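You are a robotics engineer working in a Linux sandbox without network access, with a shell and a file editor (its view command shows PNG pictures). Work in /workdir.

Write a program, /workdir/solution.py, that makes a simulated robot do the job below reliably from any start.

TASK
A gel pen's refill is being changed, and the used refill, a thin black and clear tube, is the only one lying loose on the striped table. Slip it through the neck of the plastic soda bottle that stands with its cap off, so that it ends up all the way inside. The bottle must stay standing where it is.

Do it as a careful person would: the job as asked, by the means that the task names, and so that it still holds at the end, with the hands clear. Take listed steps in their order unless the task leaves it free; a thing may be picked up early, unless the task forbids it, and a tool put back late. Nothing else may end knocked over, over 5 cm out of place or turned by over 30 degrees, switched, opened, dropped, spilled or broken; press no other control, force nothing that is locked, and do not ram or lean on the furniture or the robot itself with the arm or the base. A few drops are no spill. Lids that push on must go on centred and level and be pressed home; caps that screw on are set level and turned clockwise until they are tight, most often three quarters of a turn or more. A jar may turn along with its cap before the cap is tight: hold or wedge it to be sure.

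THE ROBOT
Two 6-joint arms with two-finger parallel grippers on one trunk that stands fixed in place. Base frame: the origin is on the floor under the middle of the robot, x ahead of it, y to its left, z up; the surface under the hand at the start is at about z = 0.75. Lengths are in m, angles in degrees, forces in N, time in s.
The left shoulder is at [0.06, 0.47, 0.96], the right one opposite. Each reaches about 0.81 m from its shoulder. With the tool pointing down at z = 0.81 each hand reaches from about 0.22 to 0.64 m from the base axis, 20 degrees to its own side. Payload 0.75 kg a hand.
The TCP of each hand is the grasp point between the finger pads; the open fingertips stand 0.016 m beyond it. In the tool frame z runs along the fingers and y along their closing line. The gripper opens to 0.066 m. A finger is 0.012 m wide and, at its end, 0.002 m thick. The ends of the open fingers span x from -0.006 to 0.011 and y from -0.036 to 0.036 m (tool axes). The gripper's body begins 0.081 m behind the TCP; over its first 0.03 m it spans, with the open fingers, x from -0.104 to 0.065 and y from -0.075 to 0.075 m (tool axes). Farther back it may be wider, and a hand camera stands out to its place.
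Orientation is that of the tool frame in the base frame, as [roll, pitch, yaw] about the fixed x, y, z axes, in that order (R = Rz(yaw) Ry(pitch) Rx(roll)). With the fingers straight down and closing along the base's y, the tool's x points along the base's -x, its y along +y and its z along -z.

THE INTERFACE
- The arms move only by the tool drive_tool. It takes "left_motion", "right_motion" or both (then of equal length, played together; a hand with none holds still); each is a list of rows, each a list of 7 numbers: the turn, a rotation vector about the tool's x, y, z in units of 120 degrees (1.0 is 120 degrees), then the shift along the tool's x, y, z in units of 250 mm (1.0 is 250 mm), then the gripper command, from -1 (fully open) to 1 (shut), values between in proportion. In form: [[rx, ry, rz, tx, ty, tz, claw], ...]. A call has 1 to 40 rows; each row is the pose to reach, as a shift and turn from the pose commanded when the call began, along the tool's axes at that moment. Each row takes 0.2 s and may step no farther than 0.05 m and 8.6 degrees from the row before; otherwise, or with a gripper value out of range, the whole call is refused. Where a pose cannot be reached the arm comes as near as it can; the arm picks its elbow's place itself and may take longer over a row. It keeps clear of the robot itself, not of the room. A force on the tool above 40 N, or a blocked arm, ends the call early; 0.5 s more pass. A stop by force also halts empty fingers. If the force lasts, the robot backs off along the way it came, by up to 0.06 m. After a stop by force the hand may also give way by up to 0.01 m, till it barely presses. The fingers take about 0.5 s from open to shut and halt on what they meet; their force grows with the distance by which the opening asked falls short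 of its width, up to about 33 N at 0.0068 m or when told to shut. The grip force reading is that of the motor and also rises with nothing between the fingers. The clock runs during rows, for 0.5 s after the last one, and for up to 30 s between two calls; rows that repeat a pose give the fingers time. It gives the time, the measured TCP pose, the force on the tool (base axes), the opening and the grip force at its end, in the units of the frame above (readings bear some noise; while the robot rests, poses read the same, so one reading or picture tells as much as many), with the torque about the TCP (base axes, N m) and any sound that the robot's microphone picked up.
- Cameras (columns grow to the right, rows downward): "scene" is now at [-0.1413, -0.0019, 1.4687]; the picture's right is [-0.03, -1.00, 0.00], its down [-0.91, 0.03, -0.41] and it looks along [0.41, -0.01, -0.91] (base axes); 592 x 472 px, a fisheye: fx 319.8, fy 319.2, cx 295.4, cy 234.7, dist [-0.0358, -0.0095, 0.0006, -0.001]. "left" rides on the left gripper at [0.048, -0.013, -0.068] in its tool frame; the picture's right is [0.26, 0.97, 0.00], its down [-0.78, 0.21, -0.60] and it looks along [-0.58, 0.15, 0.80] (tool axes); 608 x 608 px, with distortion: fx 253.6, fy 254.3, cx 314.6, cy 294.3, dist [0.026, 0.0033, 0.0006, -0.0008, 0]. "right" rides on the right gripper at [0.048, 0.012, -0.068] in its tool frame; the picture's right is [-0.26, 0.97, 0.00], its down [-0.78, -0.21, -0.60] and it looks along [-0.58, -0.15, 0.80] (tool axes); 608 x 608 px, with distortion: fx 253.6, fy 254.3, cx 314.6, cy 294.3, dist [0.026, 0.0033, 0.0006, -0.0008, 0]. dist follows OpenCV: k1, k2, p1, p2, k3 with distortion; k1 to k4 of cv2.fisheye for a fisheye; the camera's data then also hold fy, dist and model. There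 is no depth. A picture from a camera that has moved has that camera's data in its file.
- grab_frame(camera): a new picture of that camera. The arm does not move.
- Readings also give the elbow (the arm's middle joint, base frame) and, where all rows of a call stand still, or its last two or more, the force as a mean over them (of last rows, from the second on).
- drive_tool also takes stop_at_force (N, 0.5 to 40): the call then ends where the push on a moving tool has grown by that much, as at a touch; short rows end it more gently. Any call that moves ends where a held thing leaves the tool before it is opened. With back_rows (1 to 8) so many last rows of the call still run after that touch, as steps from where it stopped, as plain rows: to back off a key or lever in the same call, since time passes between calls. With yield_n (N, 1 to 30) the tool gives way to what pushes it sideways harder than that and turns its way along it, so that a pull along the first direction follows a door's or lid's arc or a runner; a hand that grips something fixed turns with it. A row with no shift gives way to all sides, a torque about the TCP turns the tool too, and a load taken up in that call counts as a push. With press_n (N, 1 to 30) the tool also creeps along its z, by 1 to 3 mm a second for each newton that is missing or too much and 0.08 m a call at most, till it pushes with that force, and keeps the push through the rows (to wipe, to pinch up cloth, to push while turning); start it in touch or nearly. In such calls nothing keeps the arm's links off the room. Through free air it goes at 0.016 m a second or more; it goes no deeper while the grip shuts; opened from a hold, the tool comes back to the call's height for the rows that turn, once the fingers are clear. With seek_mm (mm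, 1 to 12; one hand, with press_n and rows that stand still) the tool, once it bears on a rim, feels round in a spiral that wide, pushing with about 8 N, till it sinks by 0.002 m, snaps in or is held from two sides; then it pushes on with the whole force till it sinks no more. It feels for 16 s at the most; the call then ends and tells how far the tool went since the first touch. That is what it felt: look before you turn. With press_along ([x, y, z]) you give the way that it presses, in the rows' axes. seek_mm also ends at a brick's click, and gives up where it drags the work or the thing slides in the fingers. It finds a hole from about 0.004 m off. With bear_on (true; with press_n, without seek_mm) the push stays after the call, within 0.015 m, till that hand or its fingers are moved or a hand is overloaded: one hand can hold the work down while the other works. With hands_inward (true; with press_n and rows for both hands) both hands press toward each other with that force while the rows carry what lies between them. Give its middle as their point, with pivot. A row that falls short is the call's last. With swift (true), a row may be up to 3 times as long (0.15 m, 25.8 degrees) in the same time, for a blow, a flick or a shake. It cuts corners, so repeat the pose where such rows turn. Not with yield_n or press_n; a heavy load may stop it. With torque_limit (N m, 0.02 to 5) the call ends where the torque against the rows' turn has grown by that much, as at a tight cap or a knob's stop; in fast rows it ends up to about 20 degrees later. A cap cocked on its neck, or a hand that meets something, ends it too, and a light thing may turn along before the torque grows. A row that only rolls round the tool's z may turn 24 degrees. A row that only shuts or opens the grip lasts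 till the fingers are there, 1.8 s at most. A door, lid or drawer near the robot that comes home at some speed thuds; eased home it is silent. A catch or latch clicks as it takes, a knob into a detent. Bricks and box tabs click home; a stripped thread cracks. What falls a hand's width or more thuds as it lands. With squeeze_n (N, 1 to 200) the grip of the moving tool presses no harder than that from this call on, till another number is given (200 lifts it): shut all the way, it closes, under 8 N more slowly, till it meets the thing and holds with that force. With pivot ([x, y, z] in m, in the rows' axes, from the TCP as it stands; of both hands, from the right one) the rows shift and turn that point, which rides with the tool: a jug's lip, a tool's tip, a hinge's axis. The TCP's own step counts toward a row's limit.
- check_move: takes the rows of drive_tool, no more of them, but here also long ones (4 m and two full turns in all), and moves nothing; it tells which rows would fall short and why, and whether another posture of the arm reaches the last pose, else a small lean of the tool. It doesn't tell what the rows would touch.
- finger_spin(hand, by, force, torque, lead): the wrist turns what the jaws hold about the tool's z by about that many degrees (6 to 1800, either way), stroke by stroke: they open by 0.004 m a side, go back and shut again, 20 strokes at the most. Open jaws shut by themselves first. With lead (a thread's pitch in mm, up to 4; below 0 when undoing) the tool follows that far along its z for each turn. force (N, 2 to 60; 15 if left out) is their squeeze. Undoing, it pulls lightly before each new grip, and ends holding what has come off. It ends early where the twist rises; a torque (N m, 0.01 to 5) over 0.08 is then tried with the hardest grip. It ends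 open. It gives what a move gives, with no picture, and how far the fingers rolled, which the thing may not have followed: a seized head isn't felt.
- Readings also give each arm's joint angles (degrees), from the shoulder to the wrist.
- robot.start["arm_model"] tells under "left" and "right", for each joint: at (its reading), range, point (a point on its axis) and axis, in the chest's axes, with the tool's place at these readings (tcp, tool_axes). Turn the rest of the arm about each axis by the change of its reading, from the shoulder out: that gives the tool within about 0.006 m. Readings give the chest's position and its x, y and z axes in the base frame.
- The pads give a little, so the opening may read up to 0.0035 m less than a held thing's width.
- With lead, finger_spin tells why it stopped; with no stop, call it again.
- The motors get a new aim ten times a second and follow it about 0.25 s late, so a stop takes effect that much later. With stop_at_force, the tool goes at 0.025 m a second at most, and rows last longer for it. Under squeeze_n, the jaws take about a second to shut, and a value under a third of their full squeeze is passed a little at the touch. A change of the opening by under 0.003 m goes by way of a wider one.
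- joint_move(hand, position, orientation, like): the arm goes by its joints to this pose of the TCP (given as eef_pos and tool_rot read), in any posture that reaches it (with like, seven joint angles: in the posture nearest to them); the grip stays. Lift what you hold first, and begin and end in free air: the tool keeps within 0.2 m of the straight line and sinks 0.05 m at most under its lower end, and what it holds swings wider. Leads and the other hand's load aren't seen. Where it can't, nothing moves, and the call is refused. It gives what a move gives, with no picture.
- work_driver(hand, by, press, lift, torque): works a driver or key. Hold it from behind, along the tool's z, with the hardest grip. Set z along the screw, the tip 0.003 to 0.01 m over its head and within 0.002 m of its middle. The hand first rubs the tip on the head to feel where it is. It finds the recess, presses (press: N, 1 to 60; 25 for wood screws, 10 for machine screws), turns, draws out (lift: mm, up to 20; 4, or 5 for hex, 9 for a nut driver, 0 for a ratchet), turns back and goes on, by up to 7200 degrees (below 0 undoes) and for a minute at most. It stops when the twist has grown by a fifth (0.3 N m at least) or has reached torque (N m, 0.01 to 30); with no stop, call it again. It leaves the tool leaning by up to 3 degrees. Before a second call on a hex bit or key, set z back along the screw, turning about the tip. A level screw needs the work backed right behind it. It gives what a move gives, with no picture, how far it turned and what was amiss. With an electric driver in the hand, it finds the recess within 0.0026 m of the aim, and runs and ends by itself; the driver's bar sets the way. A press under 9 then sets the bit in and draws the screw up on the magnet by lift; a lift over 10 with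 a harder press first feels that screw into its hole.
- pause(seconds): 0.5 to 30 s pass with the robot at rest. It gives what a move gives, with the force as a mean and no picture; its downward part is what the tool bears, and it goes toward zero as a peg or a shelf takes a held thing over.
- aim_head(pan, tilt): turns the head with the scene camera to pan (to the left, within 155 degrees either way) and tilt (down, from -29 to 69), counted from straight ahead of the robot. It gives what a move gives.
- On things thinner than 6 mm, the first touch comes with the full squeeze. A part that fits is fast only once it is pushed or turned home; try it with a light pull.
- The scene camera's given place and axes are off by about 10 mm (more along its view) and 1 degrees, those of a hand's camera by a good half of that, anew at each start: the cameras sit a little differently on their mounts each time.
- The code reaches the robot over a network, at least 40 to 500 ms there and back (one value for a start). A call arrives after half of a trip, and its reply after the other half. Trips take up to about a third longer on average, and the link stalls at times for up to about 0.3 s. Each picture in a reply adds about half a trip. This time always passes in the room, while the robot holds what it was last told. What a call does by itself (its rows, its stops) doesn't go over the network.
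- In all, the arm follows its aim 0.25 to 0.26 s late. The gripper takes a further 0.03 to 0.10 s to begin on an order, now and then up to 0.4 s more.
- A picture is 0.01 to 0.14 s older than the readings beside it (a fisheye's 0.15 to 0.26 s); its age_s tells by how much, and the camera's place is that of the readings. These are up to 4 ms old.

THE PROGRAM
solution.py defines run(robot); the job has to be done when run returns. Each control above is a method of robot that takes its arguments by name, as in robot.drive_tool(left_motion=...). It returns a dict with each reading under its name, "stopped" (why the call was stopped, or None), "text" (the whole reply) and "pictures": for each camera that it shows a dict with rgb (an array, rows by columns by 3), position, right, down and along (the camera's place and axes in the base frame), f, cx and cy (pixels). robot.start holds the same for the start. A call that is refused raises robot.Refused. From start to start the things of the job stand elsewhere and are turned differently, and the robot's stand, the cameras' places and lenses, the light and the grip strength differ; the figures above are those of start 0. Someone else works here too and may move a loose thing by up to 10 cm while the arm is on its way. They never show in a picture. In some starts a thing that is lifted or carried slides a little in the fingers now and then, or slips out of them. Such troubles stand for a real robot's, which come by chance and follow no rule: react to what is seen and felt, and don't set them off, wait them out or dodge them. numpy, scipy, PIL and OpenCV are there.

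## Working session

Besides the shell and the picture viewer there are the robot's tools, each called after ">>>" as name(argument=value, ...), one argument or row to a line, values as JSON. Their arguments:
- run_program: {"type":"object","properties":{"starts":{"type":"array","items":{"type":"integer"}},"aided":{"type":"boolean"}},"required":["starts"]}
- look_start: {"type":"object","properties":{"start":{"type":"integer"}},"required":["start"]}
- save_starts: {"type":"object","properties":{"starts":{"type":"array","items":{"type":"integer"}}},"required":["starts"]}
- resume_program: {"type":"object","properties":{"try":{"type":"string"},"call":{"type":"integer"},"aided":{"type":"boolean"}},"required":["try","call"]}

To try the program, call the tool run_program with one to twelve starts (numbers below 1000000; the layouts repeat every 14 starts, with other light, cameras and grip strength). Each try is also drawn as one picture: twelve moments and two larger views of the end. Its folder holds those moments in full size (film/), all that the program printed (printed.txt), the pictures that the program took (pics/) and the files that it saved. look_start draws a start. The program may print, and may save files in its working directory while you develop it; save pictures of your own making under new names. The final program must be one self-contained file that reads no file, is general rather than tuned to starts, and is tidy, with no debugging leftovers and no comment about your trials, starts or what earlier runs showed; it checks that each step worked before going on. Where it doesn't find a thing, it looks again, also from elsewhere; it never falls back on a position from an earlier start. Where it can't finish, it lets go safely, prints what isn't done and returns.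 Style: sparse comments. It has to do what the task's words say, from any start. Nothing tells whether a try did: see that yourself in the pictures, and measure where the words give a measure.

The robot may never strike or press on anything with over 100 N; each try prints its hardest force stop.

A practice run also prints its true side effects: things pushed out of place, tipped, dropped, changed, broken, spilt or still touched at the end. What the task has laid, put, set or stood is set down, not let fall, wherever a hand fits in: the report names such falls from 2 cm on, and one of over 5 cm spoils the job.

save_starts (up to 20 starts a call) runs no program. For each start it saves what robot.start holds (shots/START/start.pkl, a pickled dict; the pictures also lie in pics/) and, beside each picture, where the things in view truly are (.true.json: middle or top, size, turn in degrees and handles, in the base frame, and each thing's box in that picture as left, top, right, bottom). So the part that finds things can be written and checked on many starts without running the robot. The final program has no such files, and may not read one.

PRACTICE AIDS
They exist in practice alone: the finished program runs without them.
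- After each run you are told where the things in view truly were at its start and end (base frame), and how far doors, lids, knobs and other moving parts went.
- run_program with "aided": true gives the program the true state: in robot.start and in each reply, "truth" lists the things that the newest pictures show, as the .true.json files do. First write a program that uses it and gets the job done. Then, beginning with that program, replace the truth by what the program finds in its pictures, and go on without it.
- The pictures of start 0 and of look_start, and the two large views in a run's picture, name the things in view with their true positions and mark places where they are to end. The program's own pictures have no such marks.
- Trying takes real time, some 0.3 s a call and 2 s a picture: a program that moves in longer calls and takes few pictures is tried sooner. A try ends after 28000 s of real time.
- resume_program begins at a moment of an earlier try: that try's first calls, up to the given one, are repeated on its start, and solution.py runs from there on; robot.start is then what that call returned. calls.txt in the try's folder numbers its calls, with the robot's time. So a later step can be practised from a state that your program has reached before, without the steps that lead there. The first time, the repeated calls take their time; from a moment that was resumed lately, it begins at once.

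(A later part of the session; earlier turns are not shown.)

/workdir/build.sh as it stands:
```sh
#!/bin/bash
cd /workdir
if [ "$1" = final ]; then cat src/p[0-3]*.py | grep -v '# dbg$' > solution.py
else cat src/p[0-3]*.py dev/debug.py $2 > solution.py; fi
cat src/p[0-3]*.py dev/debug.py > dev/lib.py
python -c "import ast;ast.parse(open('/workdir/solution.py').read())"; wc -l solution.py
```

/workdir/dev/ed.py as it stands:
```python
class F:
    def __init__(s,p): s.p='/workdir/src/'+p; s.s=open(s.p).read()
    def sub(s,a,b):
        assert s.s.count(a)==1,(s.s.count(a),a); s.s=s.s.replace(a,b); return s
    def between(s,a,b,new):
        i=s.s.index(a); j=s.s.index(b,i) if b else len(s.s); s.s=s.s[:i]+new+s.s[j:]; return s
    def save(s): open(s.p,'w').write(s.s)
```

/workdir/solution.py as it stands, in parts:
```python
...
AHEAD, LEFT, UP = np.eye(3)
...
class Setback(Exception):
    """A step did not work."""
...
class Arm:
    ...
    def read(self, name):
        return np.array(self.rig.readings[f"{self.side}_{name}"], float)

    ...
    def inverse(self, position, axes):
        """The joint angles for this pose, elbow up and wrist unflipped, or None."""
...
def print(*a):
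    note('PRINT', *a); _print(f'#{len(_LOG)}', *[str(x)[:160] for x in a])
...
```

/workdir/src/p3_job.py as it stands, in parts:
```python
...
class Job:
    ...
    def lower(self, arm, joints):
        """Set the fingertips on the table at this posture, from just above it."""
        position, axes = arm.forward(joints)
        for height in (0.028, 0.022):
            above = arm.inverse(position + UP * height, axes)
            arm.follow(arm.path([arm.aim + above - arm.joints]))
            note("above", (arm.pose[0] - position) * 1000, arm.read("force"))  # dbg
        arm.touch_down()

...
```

>>> run_program(
  starts=[44,59,61,67,65],
  aided=true,
)

```text
start 44: the program ran to its end; ended at 162 s after 98 calls; force stops 0; side effects: none; picture: runs/020_start44/film.png
truly, at the start (base frame, m): old refill middle [0.381, 0.136, 0.752], turned 0.0 degrees; soda bottle middle [0.311, -0.163, 0.865], turned 172.0 degrees
truly, at the end (base frame, m): old refill middle [0.309, -0.163, 0.814], turned -48.0 degrees; soda bottle middle [0.311, -0.163, 0.865], turned 173.0 degrees; case lid middle [0.484, 0.431, 0.779], turned to -0.0 degrees (shut 0.0, open 170.0); bead case middle [0.484, 0.431, 0.771], turned -117.0 degrees
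truly, parts that move: case lid turns from 0 (shut) to 170 (open) degrees: -0 at the start, -0 to -0 on the way, -0 at the end
#1 mode ('relay',)
#99 The refill is in the bottle.
calls 99 pics 18 cpu 12

start 59: the program ran to its end; ended at 143 s after 86 calls; force stops 0; side effects: none; picture: runs/020_start59/film.png
truly, at the start (base frame, m): old refill middle [0.431, 0.086, 0.752], turned 0.0 degrees; soda bottle middle [0.461, -0.094, 0.865], turned 118.0 degrees
truly, at the end (base frame, m): old refill middle [0.46, -0.111, 0.818], turned 17.0 degrees; soda bottle middle [0.461, -0.094, 0.865], turned 118.0 degrees
truly, parts that move: paper drawer slides from 0 (shut) to 300 (open) mm: 0 at the start, 0 to 0 on the way, 0 at the end; case lid turns from 0 (shut) to 170 (open) degrees: -0 at the start, -0 to -0 on the way, -0 at the end; lower notebook cover turns from 0 (shut) to 178 (open) degrees: -0 at the start, -0 to -0 on the way, -0 at the end; upper notebook cover turns from 0 (shut) to 178 (open) degrees: -0 at the start, -0 to -0 on the way, -0 at the end
#1 mode ('droplift', 20)
#31 Setback: the refill slipped out of the fingers.
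#87 The refill is in the bottle.
calls 87 pics 19 cpu 12

start 61: the program ran to its end; ended at 99 s after 46 calls; force stops 0; side effects: none; picture: runs/020_start61/film.png
truly, at the start (base frame, m): old refill middle [0.431, 0.036, 0.752], turned 0.0 degrees; soda bottle middle [0.463, -0.203, 0.865], turned 3.0 degrees
truly, at the end (base frame, m): old refill middle [0.462, -0.197, 0.816], turned -82.0 degrees; soda bottle middle [0.463, -0.203, 0.865], turned 3.0 degrees
#1 mode ('dropat', 0.022)
#39 Setback: the held refill was not seen.
#47 The refill is in the bottle.
calls 47 pics 10 cpu 7

start 67: the program ran to its end; ended at 143 s after 86 calls; force stops 0; side effects: none; picture: runs/020_start67/film.png
truly, at the start (base frame, m): old refill middle [0.431, 0.086, 0.752], turned 0.0 degrees; soda bottle middle [0.372, -0.074, 0.865], turned -37.0 degrees
truly, at the end (base frame, m): old refill middle [0.37, -0.069, 0.815], turned -138.0 degrees; soda bottle middle [0.372, -0.074, 0.865], turned -37.0 degrees; wooden bead middle [0.5, 0.385, 0.771], turned 160.0 degrees; wooden bead middle [0.486, 0.358, 0.771], turned -90.0 degrees; wooden bead middle [0.495, 0.371, 0.771], turned 35.0 degrees
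truly, parts that move: case lid turns from 0 (shut) to 170 (open) degrees: -0 at the start, -0 to -0 on the way, -0 at the end; upper notebook cover turns from 0 (shut) to 178 (open) degrees: -0 at the start, -0 to -0 on the way, -0 at the end; lower notebook cover turns from 0 (shut) to 178 (open) degrees: -0 at the start, -0 to -0 on the way, -0 at the end
#1 mode ('droplift', 14)
#32 Setback: the refill slipped out of the fingers.
#87 The refill is in the bottle.
calls 87 pics 19 cpu 14

start 65: the program ran to its end; ended at 93 s after 44 calls; force stops 0; side effects: none; picture: runs/020_start65/film.png
truly, at the start (base frame, m): old refill middle [0.431, 0.136, 0.752], turned 0.0 degrees; soda bottle middle [0.481, -0.024, 0.865], turned 66.0 degrees
truly, at the end (base frame, m): old refill middle [0.481, -0.02, 0.815], turned -122.0 degrees; soda bottle middle [0.481, -0.024, 0.865], turned 66.0 degrees; wooden bead middle [0.486, 0.408, 0.771], turned -90.0 degrees; wooden bead middle [0.495, 0.421, 0.771], turned 35.0 degrees; wooden bead middle [0.5, 0.435, 0.771], turned 160.0 degrees; wooden bead middle [0.5, 0.401, 0.771], turned -65.0 degrees; wooden bead middle [0.509, 0.414, 0.771], turned 60.0 degrees; wooden bead middle [0.514, 0.428, 0.771], turned -175.0 degrees; case lid middle [0.534, 0.431, 0.779], turned to -0.0 degrees (shut 0.0, open 170.0)
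truly, parts that move: case lid turns from 0 (shut) to 170 (open) degrees: -0 at the start, -0 to -0 on the way, -0 at the end
#1 mode ('dropat', 0.05)
#37 Setback: the held refill was not seen.
#45 The refill is in the bottle.
calls 45 pics 9 cpu 5
```

```bash
cd /workdir/dev && python - <<'E'
from ed import F
f=F('p3_job.py')
f.sub('''            above = arm.inverse(position + UP * height, axes)
''','''            above = arm.inverse(position + UP * height, axes)
            if above is None:
                raise Setback("the way down to the table is out of reach")
''')
f.save()
E
cd .. && ./build.sh final && (python -m pyflakes solution.py 2>&1 | head); awk 'length>120{print FNR": "length": "$0}' solution.py; grep -nE "note\(|dbg|truth|pickle|open\(" solution.py; python - <<'E'
import re,ast,collections
s=open('/workdir/solution.py').read(); t=ast.parse(s)
w=collections.Counter(re.findall(r'[A-Za-z_]\w*',s))
names=set()
for n in ast.walk(t):
    if isinstance(n,(ast.FunctionDef,ast.ClassDef)): names.add(n.name)
    if isinstance(n,ast.Name) and isinstance(n.ctx,ast.Store): names.add(n.id)
    if isinstance(n,ast.alias): names.add(n.asname or n.name)
print([n for n in names if w[n]<2])
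for f in ast.walk(t):
    if isinstance(f,ast.FunctionDef):
        st={n.id for n in ast.walk(f) if isinstance(n,ast.Name) and isinstance(n.ctx,ast.Store)}|{a.arg for a in f.args.args}; ld={n.id for n in ast.walk(f) if isinstance(n,ast.Name) and isinstance(n.ctx,ast.Load)}
        if st-ld-{'_'}: print(f.name,st-ld)
print(re.findall(r'\n{4,}.*',s))
E
sed -n '/^# The job/,$p' solution.py
```

```text
1047 solution.py
python3.13: No module named pyflakes
584: 121:             route.append(least_squares(residual, route[-1], bounds=self.range.T, args=(origin + UP * step, route[-1])).x)
693: 121:             return [self.from_bottle(spheres), distance(spheres, in_the_way), min(spheres[:, 2] - spheres[:, 3]) - TABLE]
854: 122:         for arm, ends, lean, cant in product(serves, (BY_TAIL, BY_NIB), (0, 12, -12, 24, -24, 36), (0, 10, -10, 20, -20)):
['run']
upright {'self'}
lower {'self'}
['\n\n\n\n# The robot']
# The job

# The fingers pinch `grip` before the black part, and the tip stands out `lead` beyond it.
# The hand tilts by `lean` degrees along the refill and by `cant` across it.
Grasp = namedtuple("Grasp", "arm grip lead lean cant", defaults=(0, 0))
BY_TAIL, BY_NIB = (0.011, NIB), (-0.008, TAIL)
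# Heights of the refill's tip over the bottle's rim.
CARRIED, HOVER, POISED, ENTERED, DEEP = 0.075, 0.05, 0.022, -0.015, -0.068
FINGER_ROOM, LEAST_OVERHANG, MOST_SLANT = 0.035, 0.06, 14
# For each attempt, the two sides to watch from, in degrees round from the holding arm.
VIEW_ANGLES = [(80, 145), (92, 135), (70, 125), (100, 155)] * 3
# Places that both arms reach, for passing the refill on.
SHARED_PLACES = [Bar(1.0, start, start + BLACK * along) for along in (-LEFT, LEFT, AHEAD)
                 for start in np.array([(x, 0.0, TABLE + REFILL_RADIUS) for x in (0.3, 0.34, 0.27)])]


class Job:
    def __init__(self, robot):
        self.rig = Rig(robot)
        self.holder = self.rig.arms[0]
        self.bottle, self.bottle_seen = None, False
        self.last_lay, self.tries_with_grip = None, 0
        self.view_angles = VIEW_ANGLES[0]

    @property
    def watcher(self):
        return self.rig.other(self.holder)

    @property
    def mouth(self):
        return self.bottle + UP * BOTTLE_HEIGHT

    def from_bottle(self, spheres):
        if self.bottle is None:
            return np.inf
        return distance(spheres, rod(self.bottle, self.mouth, BOTTLE_RADIUS, 10))

    def free_path(self, arm, goal, other_posture):
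        """A path to this posture that is clear of the table, the bottle and the other arm, or None."""
        in_the_way = self.rig.other(arm).spheres(other_posture)

        def clearance(joints):
            spheres = arm.spheres(joints)
            return [self.from_bottle(spheres), distance(spheres, in_the_way), min(spheres[:, 2] - spheres[:, 3]) - TABLE]

        def ways_out(joints):
            raised, folded = np.clip(joints + RAISE, *arm.range.T), np.hstack([joints[0], PARKED[1:]])
            return [], [raised], [folded], [raised, folded], [raised, folded, PARKED]

        def length(stops):
            return np.abs(np.diff([arm.aim, *stops, goal], axis=0))[:, :3].sum() + len(stops)

        needed = np.minimum(np.clip(clearance(goal), [0.008, 0.028, 0.008], 0.045), clearance(arm.aim)) - 0.008
        detours = [out + back[::-1] for out, back in product(ways_out(arm.aim), ways_out(goal))]
        for detour in sorted(detours, key=length):
            path = arm.path([*detour, goal])
            if all(np.all(clearance(joints) >= needed) for joints in path):
                return path
        return None

    def travel(self, arm, goal):
        path = self.free_path(arm, goal, self.rig.other(arm).joints)
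        if path is None:
            raise Setback(f"the {arm.side} arm has no free way")
        arm.follow(path + path[-1:] * 2)

    def draw_back(self):
        """Lift the holder straight off the table or the bottle."""
        arm = self.holder
        if not arm.holds:
            arm.load = None
        height = arm.forward(arm.aim)[0][2] - TABLE
        at_bottle = height > BOTTLE_HEIGHT or self.from_bottle(arm.spheres(arm.aim)) < 0.055
        clear = BOTTLE_HEIGHT + 0.18 if at_bottle else 0.11
        if clear - height > 0.01:
            arm.rise(clear - height)

    def rest(self, arm):
        posture, arm.opening = (WAITING, 0) if arm.load else (PARKED, OPEN)
        if np.abs(arm.aim - posture).max() > 3:
            try:
                self.travel(arm, posture)
            except Setback:
                if not arm.adrift or arm.pose[0][2] < TABLE + BOTTLE_HEIGHT + 0.09:
                    raise
        if arm.adrift:
            arm.reset_aim(posture)

    def park(self):
        self.draw_back()
        self.rest(self.watcher)
        self.rest(self.holder)

    def overviews(self):
        """Pictures of the table, each from another place."""
        for pan, tilt in ((0, 48), (20, 58), (-20, 58)):
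            self.park()
            self.rig.robot.aim_head(pan=pan, tilt=tilt)
            yield self.rig.look("scene")
        for arm, swing in product(self.rig.arms, (55, 30)):
            if not arm.load:
                self.park()
                self.travel(arm, np.array([swing, 0.0, 80.0, 0.0, 60.0, 0.0]))
                yield arm.look()

    # Finding the bottle

    def stations(self):
        """Two postures from which the watcher sees the bottle, well apart and clear of the holder."""
        holder, watcher = self.holder, self.watcher
        load = holder.load or Load(Grasp(holder, *BY_TAIL))
        taken = np.vstack([holder.spheres(self.upright(holder, load, self.mouth, h)) for h in (HOVER, DEEP)])
        heading, way = bearing(self.bottle - holder.shoulder), np.sign(holder.shoulder[1])
        found = []
        for angle in range(70, 166, 5):
            ahead = turn(UP, heading + way * angle) @ AHEAD
            across = np.cross(UP, ahead)
            for span, slope, pitch in ((0.25, 30, 62), (0.25, 38, 66), (0.28, 26, 50), (0.33, 22, 38), (0.4, 18, 30)):
                axes = turn(across, pitch) @ tool_axes(-UP, ahead)
                joints = watcher.inverse(self.mouth - span * turn(across, slope) @ ahead - axes @ CAMERA, axes)
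                if joints is not None and distance(watcher.spheres(joints), taken) > 0.04:
                    found.append((angle, span, joints))
                    break
        pairs = [(a, b) for a, b in combinations(found, 2) if b[0] - a[0] >= 25]
        first, second = self.view_angles
        best = min(pairs, default=(), key=lambda p: abs(p[1][0] - p[0][0] - second + first) + 0.3 * abs(p[0][0] - first)
                   + 100 * (p[0][1] + p[1][1]))
        return [joints for _, _, joints in best]

    def watch(self, station):
        """The watcher's view from a station, set so that the bottle stands where it is taken to be."""
        if np.abs(self.watcher.aim - station).max() > 2:
            self.travel(self.watcher, station)
        view = self.rig.look(self.watcher.side)
        fit = find_bottle(view, self.bottle, 0.14)
        if fit is None:
            return None
        from_foot = (view.place - fit.foot) @ fit.axes
        foot = level(view.place - from_foot) + UP * TABLE
        if np.linalg.norm(foot - self.bottle) > 0.035 or not self.bottle_seen:
            self.bottle, self.bottle_seen = foot, True
        view.place, view.axes = self.bottle + from_foot, fit.axes.T @ view.axes
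        return view

    def watch_again(self, station):
        before, view = self.bottle, self.watch(station)
        self.bottle_seen = view is not None
        if view is None or self.bottle is not before:
            raise Setback("the bottle is not seen where it was")
        return view

    def locate_bottle(self):
        for view in self.overviews():
            for score, foot in find_feet(view, AREA_MIDDLE, AREA_EXTENT, 2):
                if score > 0.05:
                    self.bottle = foot
                    if any(self.watch(station) for station in self.stations()):
                        return
        raise Setback("the bottle was not found")

    # Picking the refill up

    def upright(self, arm, load, mouth, height, now=False):
        """The posture that stands the refill's tip this high over a point; with now, the aim that does."""
        if now:
            start = arm.aim
            (origin, frame), (position, axes) = arm.forward(start), arm.pose
            shift, turned = (position - origin) @ frame, frame.T @ axes
        else:
            swing = angle_about(arm.axes[0], arm.forward(PARKED)[0] - arm.shoulder, mouth - arm.shoulder)
            start, shift, turned = np.array([swing, 25.0, 70.0, 0.0, 0.0, 0.0]), np.zeros(3), np.eye(3)
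        free = [0, 1, 2, 4, 5]

        def residual(angles):
            place, tool = arm.forward(np.insert(angles, 3, start[3]))
            miss = load.miss(place + tool @ shift, tool @ turned, mouth) - UP * height
            stretch = max(EASY_BEND - angles[2], 0)
            return np.hstack([miss * [1000, 1000, 500], 10 * (tool @ turned @ load.along + UP), 0.15 * stretch])

        bounds = arm.range[free].T
        return np.insert(least_squares(residual, np.clip(start[free], *bounds), bounds=bounds).x, 3, start[3])

    def reaches_bottle(self, grasp):
        arm, load = grasp.arm, Load(grasp)
        return load.slant(arm.forward(self.upright(arm, load, self.mouth, POISED))[1]) < MOST_SLANT / 2

    def over_refill(self, grasp, bar, height):
        """The posture with the fingers this high over their place on the lying refill, or None."""
        along = unit(bar.end - bar.start)
        axes = turn(along, grasp.cant) @ turn(np.cross(along, UP), grasp.lean) @ tool_axes(along, -UP)
        joints = grasp.arm.inverse(bar.start - along * grasp.grip + UP * height - axes @ PINCH, axes)
        if joints is not None and self.from_bottle(grasp.arm.spheres(joints)) > 0.012:
            return joints
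        return None

    def approach(self, grasp, bar, first=0):
        """The postures for a look at the whole refill, for a close look and at the table, or None."""
        stages = [(grasp._replace(lean=max(grasp.lean, 18)), 0.11), (grasp, 0.035), (grasp, 0)]
        postures = [self.over_refill(how, bar, height) for how, height in stages[first:]]
        return None if any(joints is None for joints in postures) else postures

    def choose_grasp(self, bar):
        serves = {arm: self.reaches_bottle(Grasp(arm, *BY_TAIL)) for arm in self.rig.arms}
        choices = []
        for arm, ends, lean, cant in product(serves, (BY_TAIL, BY_NIB), (0, 12, -12, 24, -24, 36), (0, 10, -10, 20, -20)):
            grasp, turned = Grasp(arm, *ends, lean, cant), bar if ends is BY_TAIL else reversed_bar(bar)
            postures = self.approach(grasp, turned)
            if postures:
                stretch = max(EASY_BEND - min(joints[2] for joints in postures), 0)
                cost = (abs(lean) + 1.5 * (abs(cant) + stretch) + 8 * (ends is BY_NIB)
                        + 5 * (arm is not self.holder) + 40 * (not serves[arm]))
                choices.append((cost, grasp, turned, postures[0]))
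        for _, grasp, turned, first in sorted(choices, key=lambda choice: choice[0]):
            if self.free_path(grasp.arm, first, PARKED):
                return grasp, turned
        return None

    def inspect(self, bar):
        """Look at a likely refill from above; gives the grasp and the refill as seen there, or None."""
        for last_look in (False, False, True):
            choice = self.choose_grasp(bar)
            if choice is None:
                return None
            grasp, expected = choice
            self.holder = grasp.arm
            self.rest(self.watcher)
            self.travel(self.holder, self.approach(grasp, expected)[0])
            seen = find_lying_refills(self.holder.look(), (bar.start + bar.end) / 2, (0.14, 0.14), 0.6, 0.6)
            if not seen:
                return None
            bar = seen[0]
            turned = same_way(bar, expected)
            if np.linalg.norm(turned.start - expected.start) < 0.04 and self.approach(grasp, turned, first=1):
                if last_look or (turned is bar) == (grasp.lead == NIB):
                    return grasp, turned
        return None

    def fetch(self):
        for view in self.overviews():
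            for bar in find_lying_refills(view, AREA_MIDDLE, AREA_EXTENT, 0.5, 0.24)[:2]:
                found = self.inspect(bar)
                if found:
                    self.pick(*found)
                    return
        raise Setback("no refill was found within reach")

    def pick(self, grasp, bar):
        arm = grasp.arm
        self.travel(arm, self.approach(grasp, bar, first=1)[0])
        bar = find_near_end(arm.look(), bar)
        postures = bar and self.approach(grasp, bar, first=1)
        if not postures:
            raise Setback("the refill is no longer under the hand")
        arm.opening, self.last_lay = AJAR, bar
        self.lower(arm, postures[-1])
        if grasp.cant:
            arm.grip(AJAR / 2)
            arm.rise(-AJAR / 2 * np.radians(abs(grasp.cant)))
        arm.grip(0)
        if not arm.holds:
            raise Setback("the fingers missed the refill")
        arm.load, self.tries_with_grip = Load(grasp._replace(cant=0)), 0
        self.park()
        if not arm.holds:
            raise Setback("the refill slipped out of the fingers")

    def lower(self, arm, joints):
        """Set the fingertips on the table at this posture, from just above it."""
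        position, axes = arm.forward(joints)
        for height in (0.028, 0.022):
            above = arm.inverse(position + UP * height, axes)
            if above is None:
                raise Setback("the way down to the table is out of reach")
            arm.follow(arm.path([arm.aim + above - arm.joints]))
        arm.touch_down()

    def lay_down(self, bars):
        arm = self.holder
        postures = next(filter(None, (self.approach(arm.load.grasp, bar) for bar in bars)), None)
        if postures is None:
            raise Setback("there is no free place for the refill")
        self.travel(arm, postures[0])
        self.travel(arm, postures[1])
        self.lower(arm, postures[2])
        arm.load = None
        arm.grip(AJAR)
        self.park()

    def put_back(self):
        if self.holder.load:
            self.lay_down([self.last_lay, *SHARED_PLACES])

    # Slipping it in

    def bring(self, height):
        """Stand the refill over the mouth with its tip at this height, by the readings."""
        arm, free_lag = self.holder, self.holder.lag
        for _ in range(12):
            if not arm.holds:
                raise Setback("the refill slipped out of the fingers")
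            if arm.lag - free_lag > 0.03:
                raise Setback("the hand met something over the bottle")
            miss = arm.load.miss(*arm.pose, self.mouth)
            aside = np.linalg.norm(level(miss))
            aim = self.upright(arm, arm.load, self.mouth, max(height, miss[2] - 0.018 * (aside < 0.005)), now=True)
            if aside < 0.0015 and abs(miss[2] - height) < 0.007 and np.abs(aim - arm.aim).max() < 2:
                break
            arm.nudge(aim - arm.aim, rows=3)

    def sight(self, stations, index):
        """Measure the held refill against the bottle from one station."""
        arm, view = self.holder, self.watch_again(stations[index])
        position, axes = arm.pose
        bar = find_held_refill(view, position + axes @ arm.load.end, axes @ arm.load.along)
        if bar is None:
            raise Setback("the held refill was not seen")
        arm.load.sighted(index, *((point - position) @ axes for point in (view.place, bar.start, bar.end)))

    def check(self, stations):
        """How far the refill's line is from the mouth's middle, seen from both stations."""
        for index in sorted((0, 1), key=lambda i: np.abs(stations[i] - self.watcher.aim).max()):
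            self.sight(stations, index)
        return np.linalg.norm(level(self.holder.load.miss(*self.holder.pose, self.mouth)))

    def insert(self):
        arm, stations = self.holder, self.stations()
        if not stations:
            raise Setback("the bottle cannot be watched from two sides")
        arm.load = Load(arm.load.grasp)
        self.tries_with_grip += 1
        self.travel(arm, self.upright(arm, arm.load, self.mouth, CARRIED))
        self.bring(HOVER)
        self.check(stations)
        for _ in range(4):
            self.bring(POISED)
            if self.check(stations) < 0.004 and arm.load.slant(arm.pose[1]) < MOST_SLANT:
                break
        else:
            raise Setback("the refill did not come into line with the neck")
        if arm.load.overhang < LEAST_OVERHANG:
            raise Setback("the refill is held too near its tip")
        for depth in (ENTERED, max(DEEP, FINGER_ROOM - arm.load.overhang)):
            self.bring(depth)
            if self.check(stations) > MOUTH_RADIUS - REFILL_RADIUS:
                raise Setback("the refill is not in the neck")
        if arm.load.miss(*arm.pose, self.mouth)[2] > depth / 2:
            raise Setback("the refill did not go down into the neck")
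        arm.load = None
        arm.grip(AJAR)

    def refill_is_inside(self):
        stations = sorted(self.stations(), key=lambda joints: np.abs(joints - self.watcher.aim).max())
        return bool(stations) and all(shows_refill_inside(self.watch_again(s), self.bottle) for s in stations)

    def attempt(self):
        """One go at what is still to do."""
        self.park()
        if not self.bottle_seen:
            self.locate_bottle()
        if self.tries_with_grip >= 3:
            self.tries_with_grip = 0
            self.put_back()
        if not self.holder.load:
            if self.last_lay and self.refill_is_inside():
                return
            self.fetch()
        if not self.reaches_bottle(self.holder.load.grasp):
            self.lay_down(SHARED_PLACES)
            self.fetch()
        self.insert()
        self.draw_back()
        if not self.refill_is_inside():
            raise Setback("the refill was let go but is not seen in the bottle")

    def finish(self):
        self.park()
        self.put_back()


def succeeds(step):
    try:
        step()
    except Setback as setback:
        print(f"Setback: {setback}.")
        return False
    return True


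def run(robot):
    job, done = Job(robot), False
    for angles in VIEW_ANGLES:
        job.view_angles = angles
        done = succeeds(job.attempt)
        if done:
            break
    if not any(succeeds(job.finish) for _ in range(3)):
        print("Not done: the hands could not be emptied and parked.")
    print("The refill is in the bottle." if done else "Not done: the refill was not seen inside the bottle.")
```

```bash
cd /workdir && cat build.sh && wc -l src/*.py solution.py && cat src/p0_head.py src/p1_vision.py
```

```text
#!/bin/bash
cd /workdir
if [ "$1" = final ]; then cat src/p[0-3]*.py | grep -v '# dbg$' > solution.py
else cat src/p[0-3]*.py dev/debug.py $2 > solution.py; fi
cat src/p[0-3]*.py dev/debug.py > dev/lib.py
python -c "import ast;ast.parse(open('/workdir/solution.py').read())"; wc -l solution.py
  104 src/p0_head.py
  297 src/p1_vision.py
  252 src/p2_arms.py
  411 src/p3_job.py
 1047 solution.py
 2111 total
"""Slip the loose gel-pen refill through the neck of the open soda bottle.

One hand pinches the refill near an end and stands it over the bottle; the camera
of the other hand watches from two sides. The clear neck hardly shows, so the
bottle's axis is taken from the dregs in its feet and its label's borders.
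"""
from collections import namedtuple
from itertools import combinations, product

import cv2
import numpy as np
from scipy.ndimage import map_coordinates, maximum_filter
from scipy.optimize import least_squares, minimize
from scipy.spatial.distance import cdist
from scipy.spatial.transform import Rotation

AHEAD, LEFT, UP = np.eye(3)
TABLE = 0.75
AREA_MIDDLE, AREA_EXTENT = np.array([0.44, 0.0, TABLE]), (0.25, 0.42)

REFILL_RADIUS = 0.0025
NIB, BLACK, TAIL = 0.017, 0.075, 0.036

BOTTLE_HEIGHT, BOTTLE_RADIUS, MOUTH_RADIUS = 0.23, 0.03, 0.0108
FEET, FEET_RADIUS, FEET_HEIGHT = 5, 0.017, 0.003
DASHES, DASH_HEIGHTS = 25, (0.114, 0.153)

OPEN, AJAR = 0.066, 0.022
FINGER_END, FINGER_CORNER = 0.016, 0.010
PINCH = np.array([0.003, 0.0, FINGER_END - REFILL_RADIUS])
CAMERA = np.array([0.048, 0.0, -0.068])
# Spheres (x, y, z, radius) round a hand with its fingers open, in tool axes.
HAND = np.array([(x, side * y, z, radius) for side in (-1, 1) for x, y, z, radius in [
    (0.002, 0.033, 0.004, 0.012), (0.0, 0.04, -0.02, 0.02), (0.0, 0.045, -0.055, 0.032),
    (0.0, 0.04, -0.1, 0.04), (0.05, 0.012, -0.085, 0.03), (-0.07, 0.0, -0.11, 0.042),
    (0.0, 0.0, -0.15, 0.042)]])

PARKED = np.array([0.0, -19.0, 89.0, 0.0, 110.0, 0.0])
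WAITING = np.array([50.0, 15.0, 65.0, 0.0, 85.0, 0.0])
RAISE = np.array([0.0, -20.0, 0.0, 0.0, 20.0, 0.0])
SWING_RANGE, LEAST_BEND, EASY_BEND, STRETCHED = (-1.0, 95.0), 18.0, 32.0, 50.0
# Half the angle by which a joint's aim can reverse before friction lets it follow.
PLAY = np.array([0.08, 0.55, 0.35, 0.0, 0.2, 0.0])


class Setback(Exception):
    """A step did not work."""


# Geometry

def unit(v):
    v = np.asarray(v, float)
    return v / np.linalg.norm(v, axis=-1, keepdims=True)


def level(v):
    return v * [1, 1, 0]


def turn(axis, degrees):
    x, y, z = axis
    k = np.array([[0, -z, y], [z, 0, -x], [-y, x, 0]])
    a = np.radians(degrees)
    return np.eye(3) + np.sin(a) * k + (1 - np.cos(a)) * k @ k


def angle_about(axis, a, b):
    a, b = a - axis * (a @ axis), b - axis * (b @ axis)
    return np.degrees(np.arctan2(axis @ np.cross(a, b), a @ b))


def angle_between(a, b):
    return np.degrees(np.arccos(np.clip(unit(a) @ unit(b), -1, 1)))


def wrap(degrees):
    return (degrees + 180.0) % 360.0 - 180.0


def bearing(v):
    return np.degrees(np.arctan2(v[1], v[0]))


def tool_axes(x, z):
    return np.column_stack([x, np.cross(z, x), z])


def apart(pose, other):
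    return np.linalg.norm(other[0] - pose[0]), np.degrees(Rotation.from_matrix(pose[1].T @ other[1]).magnitude())


def ring(radius, height, angles):
    return np.column_stack([radius * np.cos(angles), radius * np.sin(angles), np.full(len(angles), height)])


def rod(start, end, radius, count=7):
    return np.column_stack([np.linspace(start, end, count), np.full(count, radius)])


def distance(spheres, others):
    return (cdist(spheres[:, :3], others[:, :3]) - spheres[:, 3:] - others[:, 3]).min()


# Pictures

Bar = namedtuple("Bar", "score start end")
BottleFit = namedtuple("BottleFit", "score foot axes")


class View:
    """A picture, as log brightness, with its camera's model."""

    def __init__(self, picture):
        self.colour = np.log(np.asarray(picture["rgb"], np.float32) + 12)
        self.shade = np.ascontiguousarray(self.colour[..., 1])
        self.place = np.array(picture["position"], float)
        axes = np.column_stack([picture[k] for k in ("right", "down", "along")])
        self.axes = Rotation.from_matrix(axes).as_matrix()
        self.focal = np.array([picture["f"], picture.get("fy", picture["f"])])
        self.centre = np.array([picture["cx"], picture["cy"]])
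        self.dist = np.array(picture.get("dist", np.zeros(5)), float)
        self.fisheye = picture.get("model") == "fisheye"

    def pixels(self, points):
        x, y, z = np.moveaxis((points - self.place) @ self.axes, -1, 0)
        k = self.dist
        if self.fisheye:
            r = np.hypot(x, y) + 1e-12
            t = np.arctan2(r, z)
            t2 = t * t
            s = t * (1 + t2 * (k[0] + t2 * (k[1] + t2 * (k[2] + t2 * k[3])))) / r
            u, v = x * s, y * s
        else:
            x, y = x / np.maximum(z, 1e-3), y / np.maximum(z, 1e-3)
            r2 = x * x + y * y
            s = 1 + r2 * (k[0] + r2 * (k[1] + r2 * k[4]))
            u = x * s + 2 * k[2] * x * y + k[3] * (r2 + 2 * x * x)
            v = y * s + 2 * k[3] * x * y + k[2] * (r2 + 2 * y * y)
        return np.stack([u, v], -1) * self.focal + self.centre

    def at(self, points, image=None):
        """The picture's values at these points in space; NaN outside it."""
        u, v = np.moveaxis(self.pixels(points), -1, 0)
        return map_coordinates(self.shade if image is None else image, [v, u], order=1, cval=np.nan)

    def pixel_size(self, point):
        return np.linalg.norm(point - self.place) / self.focal[0]


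def grid(middle, rows, columns, half_rows, half_columns, step):
    a = np.arange(-round(half_rows / step), round(half_rows / step) + 1) * step
    b = np.arange(-round(half_columns / step), round(half_columns / step) + 1) * step
    return middle + a[:, None, None] * rows + b[None, :, None] * columns


def shifted(image, rows, columns):
    shift = np.float32([[1, 0, -columns], [0, 1, -rows]])
    return cv2.warpAffine(image, shift, image.shape[::-1], borderMode=cv2.BORDER_REPLICATE)


def peaks(score, spacing, count):
    found = np.argwhere((score == maximum_filter(score, spacing)) & (score > 0))
    return [tuple(p) for p in found[np.argsort(-score[tuple(found.T)])[:count]]]


def darkness(view, points, across):
    """How much darker a line of the refill's width is than both of its sides."""
    side = REFILL_RADIUS + 0.001 + 1.8 * view.pixel_size(points.reshape(-1, 3).mean(0))
    core = np.mean([view.at(points + across * d) for d in (-0.0015, 0, 0.0015)], 0)
    sides = np.minimum(view.at(points + across * side), view.at(points - across * side))
    return np.nan_to_num(sides - core)


def evened(contrast):
    """Contrast that saturates, so that a bright background counts no more than a dull one."""
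    return np.tanh(np.maximum(contrast, -0.2) / 0.5)


def centre_line(view, start, end, normal):
    across = np.cross(normal, unit(end - start))
    first, last = np.reshape(np.meshgrid(*[np.linspace(-0.004, 0.004, 25)] * 2), (2, -1))
    lines = np.linspace(start + np.outer(first, across), end + np.outer(last, across), 40)
    contrast = darkness(view, lines, across).clip(0)
    score = (contrast / (contrast.max(1, keepdims=True) + 0.15)).mean(0)
    weight = np.maximum(score - 0.9 * score.max(), 1e-9)
    return start + across * np.average(first, weights=weight), end + across * np.average(last, weights=weight)


def trace_bar(view, middle, along, normal, length):
    """Fit a roughly known dark bar in the plane with this normal, and find its ends."""
    def reach(way):
        places = np.arange(0, 0.09, 0.0005)
        profile = darkness(view, middle + np.outer(places, way), across)
        rough = places[np.argmax(np.cumsum(np.minimum(evened(profile), score) - 0.45 * score))]
        last = places >= rough - 0.03
        local = np.median(profile[last & (places <= max(rough - 0.008, 0))])
        return places[np.argmax(np.cumsum((np.minimum(profile, local) - 0.55 * local) * last * (places <= rough)))]

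    start, end = middle - along * length / 2, middle + along * length / 2
    for _ in range(2):
        start, end = centre_line(view, start, end, normal)
        middle, along = (start + end) / 2, unit(end - start)
        across = np.cross(normal, along)
        score = np.median(evened(darkness(view, np.linspace(start, end), across)))
        start, end = middle - along * max(reach(-along), 0.004), middle + along * max(reach(along), 0.004)
    return Bar(score, start, end)


def find_bars(view, middle, along, normal, extent, length, sweep=90, count=5):
    """Thin dark bars of about this length in a plane, the best first."""
    across = np.cross(normal, along)
    step = np.clip(0.8 * view.pixel_size(middle), 0.0008, 0.002)
    points = grid(middle, along, across, *extent, step)
    patch = cv2.GaussianBlur(view.at(points), (0, 0), 0.0009 / step)
    side = (REFILL_RADIUS + 0.001 + 1.8 * view.pixel_size(middle)) / step
    third = length / 3 / step
    best, best_angle = np.zeros_like(patch), np.zeros_like(patch)
    for angle in np.radians(np.arange(-sweep, sweep + 1, 3)):
        c, s = np.cos(angle), np.sin(angle)
        sides = np.minimum(shifted(patch, -s * side, c * side), shifted(patch, s * side, -c * side))
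        ridge = evened(np.nan_to_num(sides - patch))
        piece = np.mean([shifted(ridge, c * d, s * d) for d in np.linspace(-0.42, 0.42, 6) * third], 0)
        pieces = [shifted(piece, c * d, s * d) for d in (-third, 0, third)]
        beyond = [shifted(piece, c * d, s * d) for d in np.array([-1, 1]) * 0.9 * BLACK / step]
        score = (np.min(pieces, 0) + np.mean(pieces, 0)) / 2 - np.maximum(np.mean(beyond, 0), 0)
        best_angle[score > best] = angle
        best = np.maximum(best, score)
    return [trace_bar(view, points[p], along * np.cos(best_angle[p]) + across * np.sin(best_angle[p]), normal, length)
            for p in peaks(best, int(0.03 / step), count)]


def reversed_bar(bar):
    return Bar(bar.score, bar.end, bar.start)


def tail_first(view, bar):
    """The bar, turned so that it starts at the clear tail."""
    def pallor(end, outward):
        line = end + np.linspace(NIB + 0.004, TAIL - 0.004, 20)[:, None] * outward
        side = np.cross(UP, outward) * (2 * REFILL_RADIUS + 2 * view.pixel_size(end))
        blue = view.colour[..., 2] - view.colour[..., 0]
        seen = 0.0
        for image in (blue, view.shade):
            step = view.at(line, image) - (view.at(line + side, image) + view.at(line - side, image)) / 2
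            seen += abs(np.median(np.nan_to_num(step)))
        return seen

    along = unit(bar.end - bar.start)
    return bar if pallor(bar.start, -along) >= pallor(bar.end, along) else reversed_bar(bar)


def same_way(bar, other):
    return bar if (bar.end - bar.start) @ (other.end - other.start) > 0 else reversed_bar(bar)


def clutter(view, bar):
    """How much the colour varies on both sides of a lying bar."""
    across = np.cross(UP, unit(bar.end - bar.start))
    beside = np.vstack([np.linspace(bar.start, bar.end, 12) + across * 0.01 * d for d in (-3, -2, -1, 1, 2, 3)])
    colours = np.nan_to_num([view.at(beside, channel) for channel in np.moveaxis(view.colour, -1, 0)]).T
    return np.median(np.linalg.norm(colours - np.median(colours, 0), axis=1))


def find_lying_refills(view, middle, extent, least_score, most_clutter):
    """Bars on the bare table like the refill's black part, from tail to nib, the likeliest first."""
    def misfit(bar):
        return abs(np.linalg.norm(bar.end - bar.start) / BLACK - 1)

    bars = find_bars(view, level(middle) + UP * (TABLE + REFILL_RADIUS), AHEAD, UP, extent, 0.9 * BLACK, count=8)
    bars = [tail_first(view, bar) for bar in bars
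            if bar.score > least_score and misfit(bar) < 0.22 and clutter(view, bar) < most_clutter]
    return sorted(bars, key=lambda bar: 3 * misfit(bar) + 2 * clutter(view, bar) - bar.score)


def find_near_end(view, bar):
    """The lying bar anew, from a close view that shows only its first part, or None."""
    along = unit(bar.end - bar.start)
    for part in find_bars(view, bar.start + 0.028 * along, along, UP, (0.02, 0.03), 0.04, sweep=15, count=2):
        if part.score > 0.5 and np.linalg.norm(part.start - bar.start) < 0.03:
            return Bar(part.score, part.start, part.start + BLACK * unit(part.end - part.start))
    return None


def find_held_refill(view, end, along):
    """The black part of the refill, expected to hang this way down to this end, or None."""
    normal = unit(np.cross(np.cross(along, view.place - end), along))
    bars = find_bars(view, end - 0.03 * along, along, normal, (0.035, 0.05), 0.048, sweep=27)
    note("held", [(b.score, np.linalg.norm(b.end - b.start) * 1000, np.linalg.norm(b.end - end) * 1000) for b in bars[:3]])  # dbg
    bars = [bar for bar in bars if bar.score > 0.45 and 0.4 < np.linalg.norm(bar.end - bar.start) / BLACK < 1.35]
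    return max(bars, key=lambda bar: bar.score - 10 * np.linalg.norm(bar.end - end), default=None)


def shows_refill_inside(view, foot):
    """Whether a dark line shows through the bottle just under its label."""
    away = view.place - foot
    across, slope = unit(np.cross(UP, away)), away[2] / np.linalg.norm(level(away))
    top = foot + UP * (DASH_HEIGHTS[0] - 0.01 - 0.8 * BOTTLE_RADIUS * slope)
    offset, slant = np.reshape(np.mgrid[-0.028:0.028:0.0005, -0.009:0.009:0.001], (2, -1))
    lines = np.linspace(top + np.outer(offset, across), top - UP * 0.015 + np.outer(offset + slant, across), 20)
    note("inside", np.percentile(darkness(view, lines, across), 25, axis=0).max(), slope)  # dbg
    return np.percentile(darkness(view, lines, across), 25, axis=0).max() > 0.14


def find_feet(view, middle, extent, count):
    """Places on the table with five dark spots in a ring, as (score, place), the best first."""
    step = 0.0015
    points = grid(np.array([middle[0], middle[1], TABLE + FEET_HEIGHT]), AHEAD, LEFT, *extent, step)
    redness = view.colour[..., 0] - view.colour[..., 1]
    patch = cv2.GaussianBlur(view.at(points, view.shade - redness), (0, 0), 1.2)
    angles = np.radians(np.arange(0, 360, 12))
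    on_ring = [shifted(patch, x, y) for x, y, _ in ring(FEET_RADIUS / step, 0, angles)]
    outside = [shifted(patch, x, y) for x, y, _ in ring(1.75 * FEET_RADIUS / step, 0, angles)]
    period = len(angles) // FEET
    best = np.zeros_like(patch)
    for phase in range(period):
        spots = [np.min([patch, outside[i], on_ring[i - period // 2], on_ring[(i + period // 2) % len(angles)]], 0)
                 - on_ring[i] for i in range(phase, len(angles), period)]
        best = np.maximum(best, np.nan_to_num(np.sort(spots, 0)[:3].clip(0).mean(0)))
    return [(best[p], points[p] - UP * FEET_HEIGHT) for p in peaks(best, 21, count)]


def fit_bottle(view, foot):
    """The bottle's pose in the view's frame, from its feet and the dashed borders of its label."""
    facing = np.radians(bearing(view.place - foot))
    arc = np.radians(np.linspace(-64.8, 64.8, 37))
    taper = np.cos(arc)
    angles = np.array([facing + arc, facing + np.pi + arc] * 2)
    borders = np.array([ring(BOTTLE_RADIUS, h, a) for h, a in zip(np.repeat(DASH_HEIGHTS, 2), angles)])
    wave = taper * np.exp(1j * DASHES * angles) / taper.sum()
    around = np.linspace(0, 2 * np.pi, 40, endpoint=False)
    feet = np.array([ring(FEET_RADIUS + d, FEET_HEIGHT, around) for d in (-0.003, 0, 0.003)])
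    dregs = 2 * view.colour[..., 0] - 3 * view.colour[..., 1]

    def pose(x):
        """x: shift of the foot (mm), range (per cent) and lean (degrees)."""
        x = np.atleast_2d(x)
        flat = np.zeros((len(x), 1))
        origin = view.place + (foot + np.hstack([x[:, :2], flat]) / 1000 - view.place) * (1 + x[:, 2:3] / 100)
        return origin, Rotation.from_rotvec(np.hstack([x[:, 3:], flat]), degrees=True).as_matrix()

    def dashes(origin, axes):
        values = np.nan_to_num(view.at(origin[:, None, None] + np.einsum("nij,akj->naki", axes, borders)))
        values = values - (np.roll(values, 2, -1) + np.roll(values, -2, -1)) / 2
        values[..., [0, 1, -2, -1]] = 0
        spread = np.sqrt(np.average(values**2, -1, taper) + 0.04**2)
        return np.sqrt(2) * (values * wave).sum(-1) / spread

    def cost(x):
        origin, axes = pose(x)
        spots = np.nan_to_num(view.at(origin[0] + feet @ axes[0].T, dregs)).mean(0)
        in_ring = np.sqrt(2) * abs(np.mean(spots * np.exp(1j * FEET * around))) / (spots.std() + 0.05)
        return -abs(dashes(origin, axes).mean()) - 0.7 * in_ring

    leans = np.arange(-10, 10.1, 0.5)
    guesses = np.array([(0, 0, s, a, b) for s in np.arange(-7.5, 8, 2.5) for a in leans for b in leans])
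    match = np.abs(dashes(*pose(guesses))).mean(1)
    fits = [minimize(cost, x, method="Nelder-Mead",
                     options={"initial_simplex": np.vstack([x, x + np.diag([1, 1, 1, 0.4, 0.4])]),
                              "xatol": 0.02, "fatol": 1e-4})
            for x in guesses[np.argsort(-match)[:5]]]
    origin, axes = pose(min(fits, key=lambda fit: fit.fun).x)
    return BottleFit(abs(dashes(origin, axes).mean()), origin[0], axes[0])


def find_bottle(view, near, reach):
    """The standing bottle in a close view, within reach of a place, or None."""
    fits = []
    for score, foot in find_feet(view, near, (reach, reach), 4):
        fit = fit_bottle(view, foot)
        note("fit", score, fit.score)  # dbg
        if fit.score > 0.58 and fit.score + score > 0.72 and angle_between(fit.axes[:, 2], UP) < 8:
            fits.append((fit.score + score, fit))
            if fit.score > 0.75:
                break
    return max(fits, key=lambda entry: entry[0])[1] if fits else None


def fingertip_offset(view, position, axes, gap):
    """How far from their true place the fingertips show, in tool axes, and their contrast."""
    step = 0.0004
    corner = position + axes @ [FINGER_CORNER, 0, FINGER_END]
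    points = grid(corner, axes[:, 0], axes[:, 1], 0.03, 0.03 + gap / 2, step)
    patch = cv2.GaussianBlur(np.nan_to_num(view.at(points)), (0, 0), 0.8)
    offsets = (points - corner) @ axes
    best = (0.0, np.zeros(3))
    for scale in np.arange(0.86, 1.17, 0.03):
        edges = []
        for sign in (-1, 1):
            def probe(x, y):
                return shifted(patch, x / step, sign * (scale * gap / 2 + y) / step)

            edges.append(np.mean([probe(-d, -0.0007) - probe(-d, 0.0007) for d in (0.001, 0.003, 0.005, 0.007)], 0))
            edges.append(np.mean([probe(0.0012 - 0.37 * d, d) - probe(-0.0008 - 0.37 * d, d)
                                  for d in (0.001, 0.003, 0.005, 0.007)], 0))
        score = (np.min(edges, 0) + np.mean(edges, 0)) / 2 * (np.abs(offsets).max(-1) < 0.016)
        at = np.unravel_index(np.argmax(score), score.shape)
        best = max(best, (score[at], offsets[at]), key=lambda b: b[0])
    return best[1], best[0]
```

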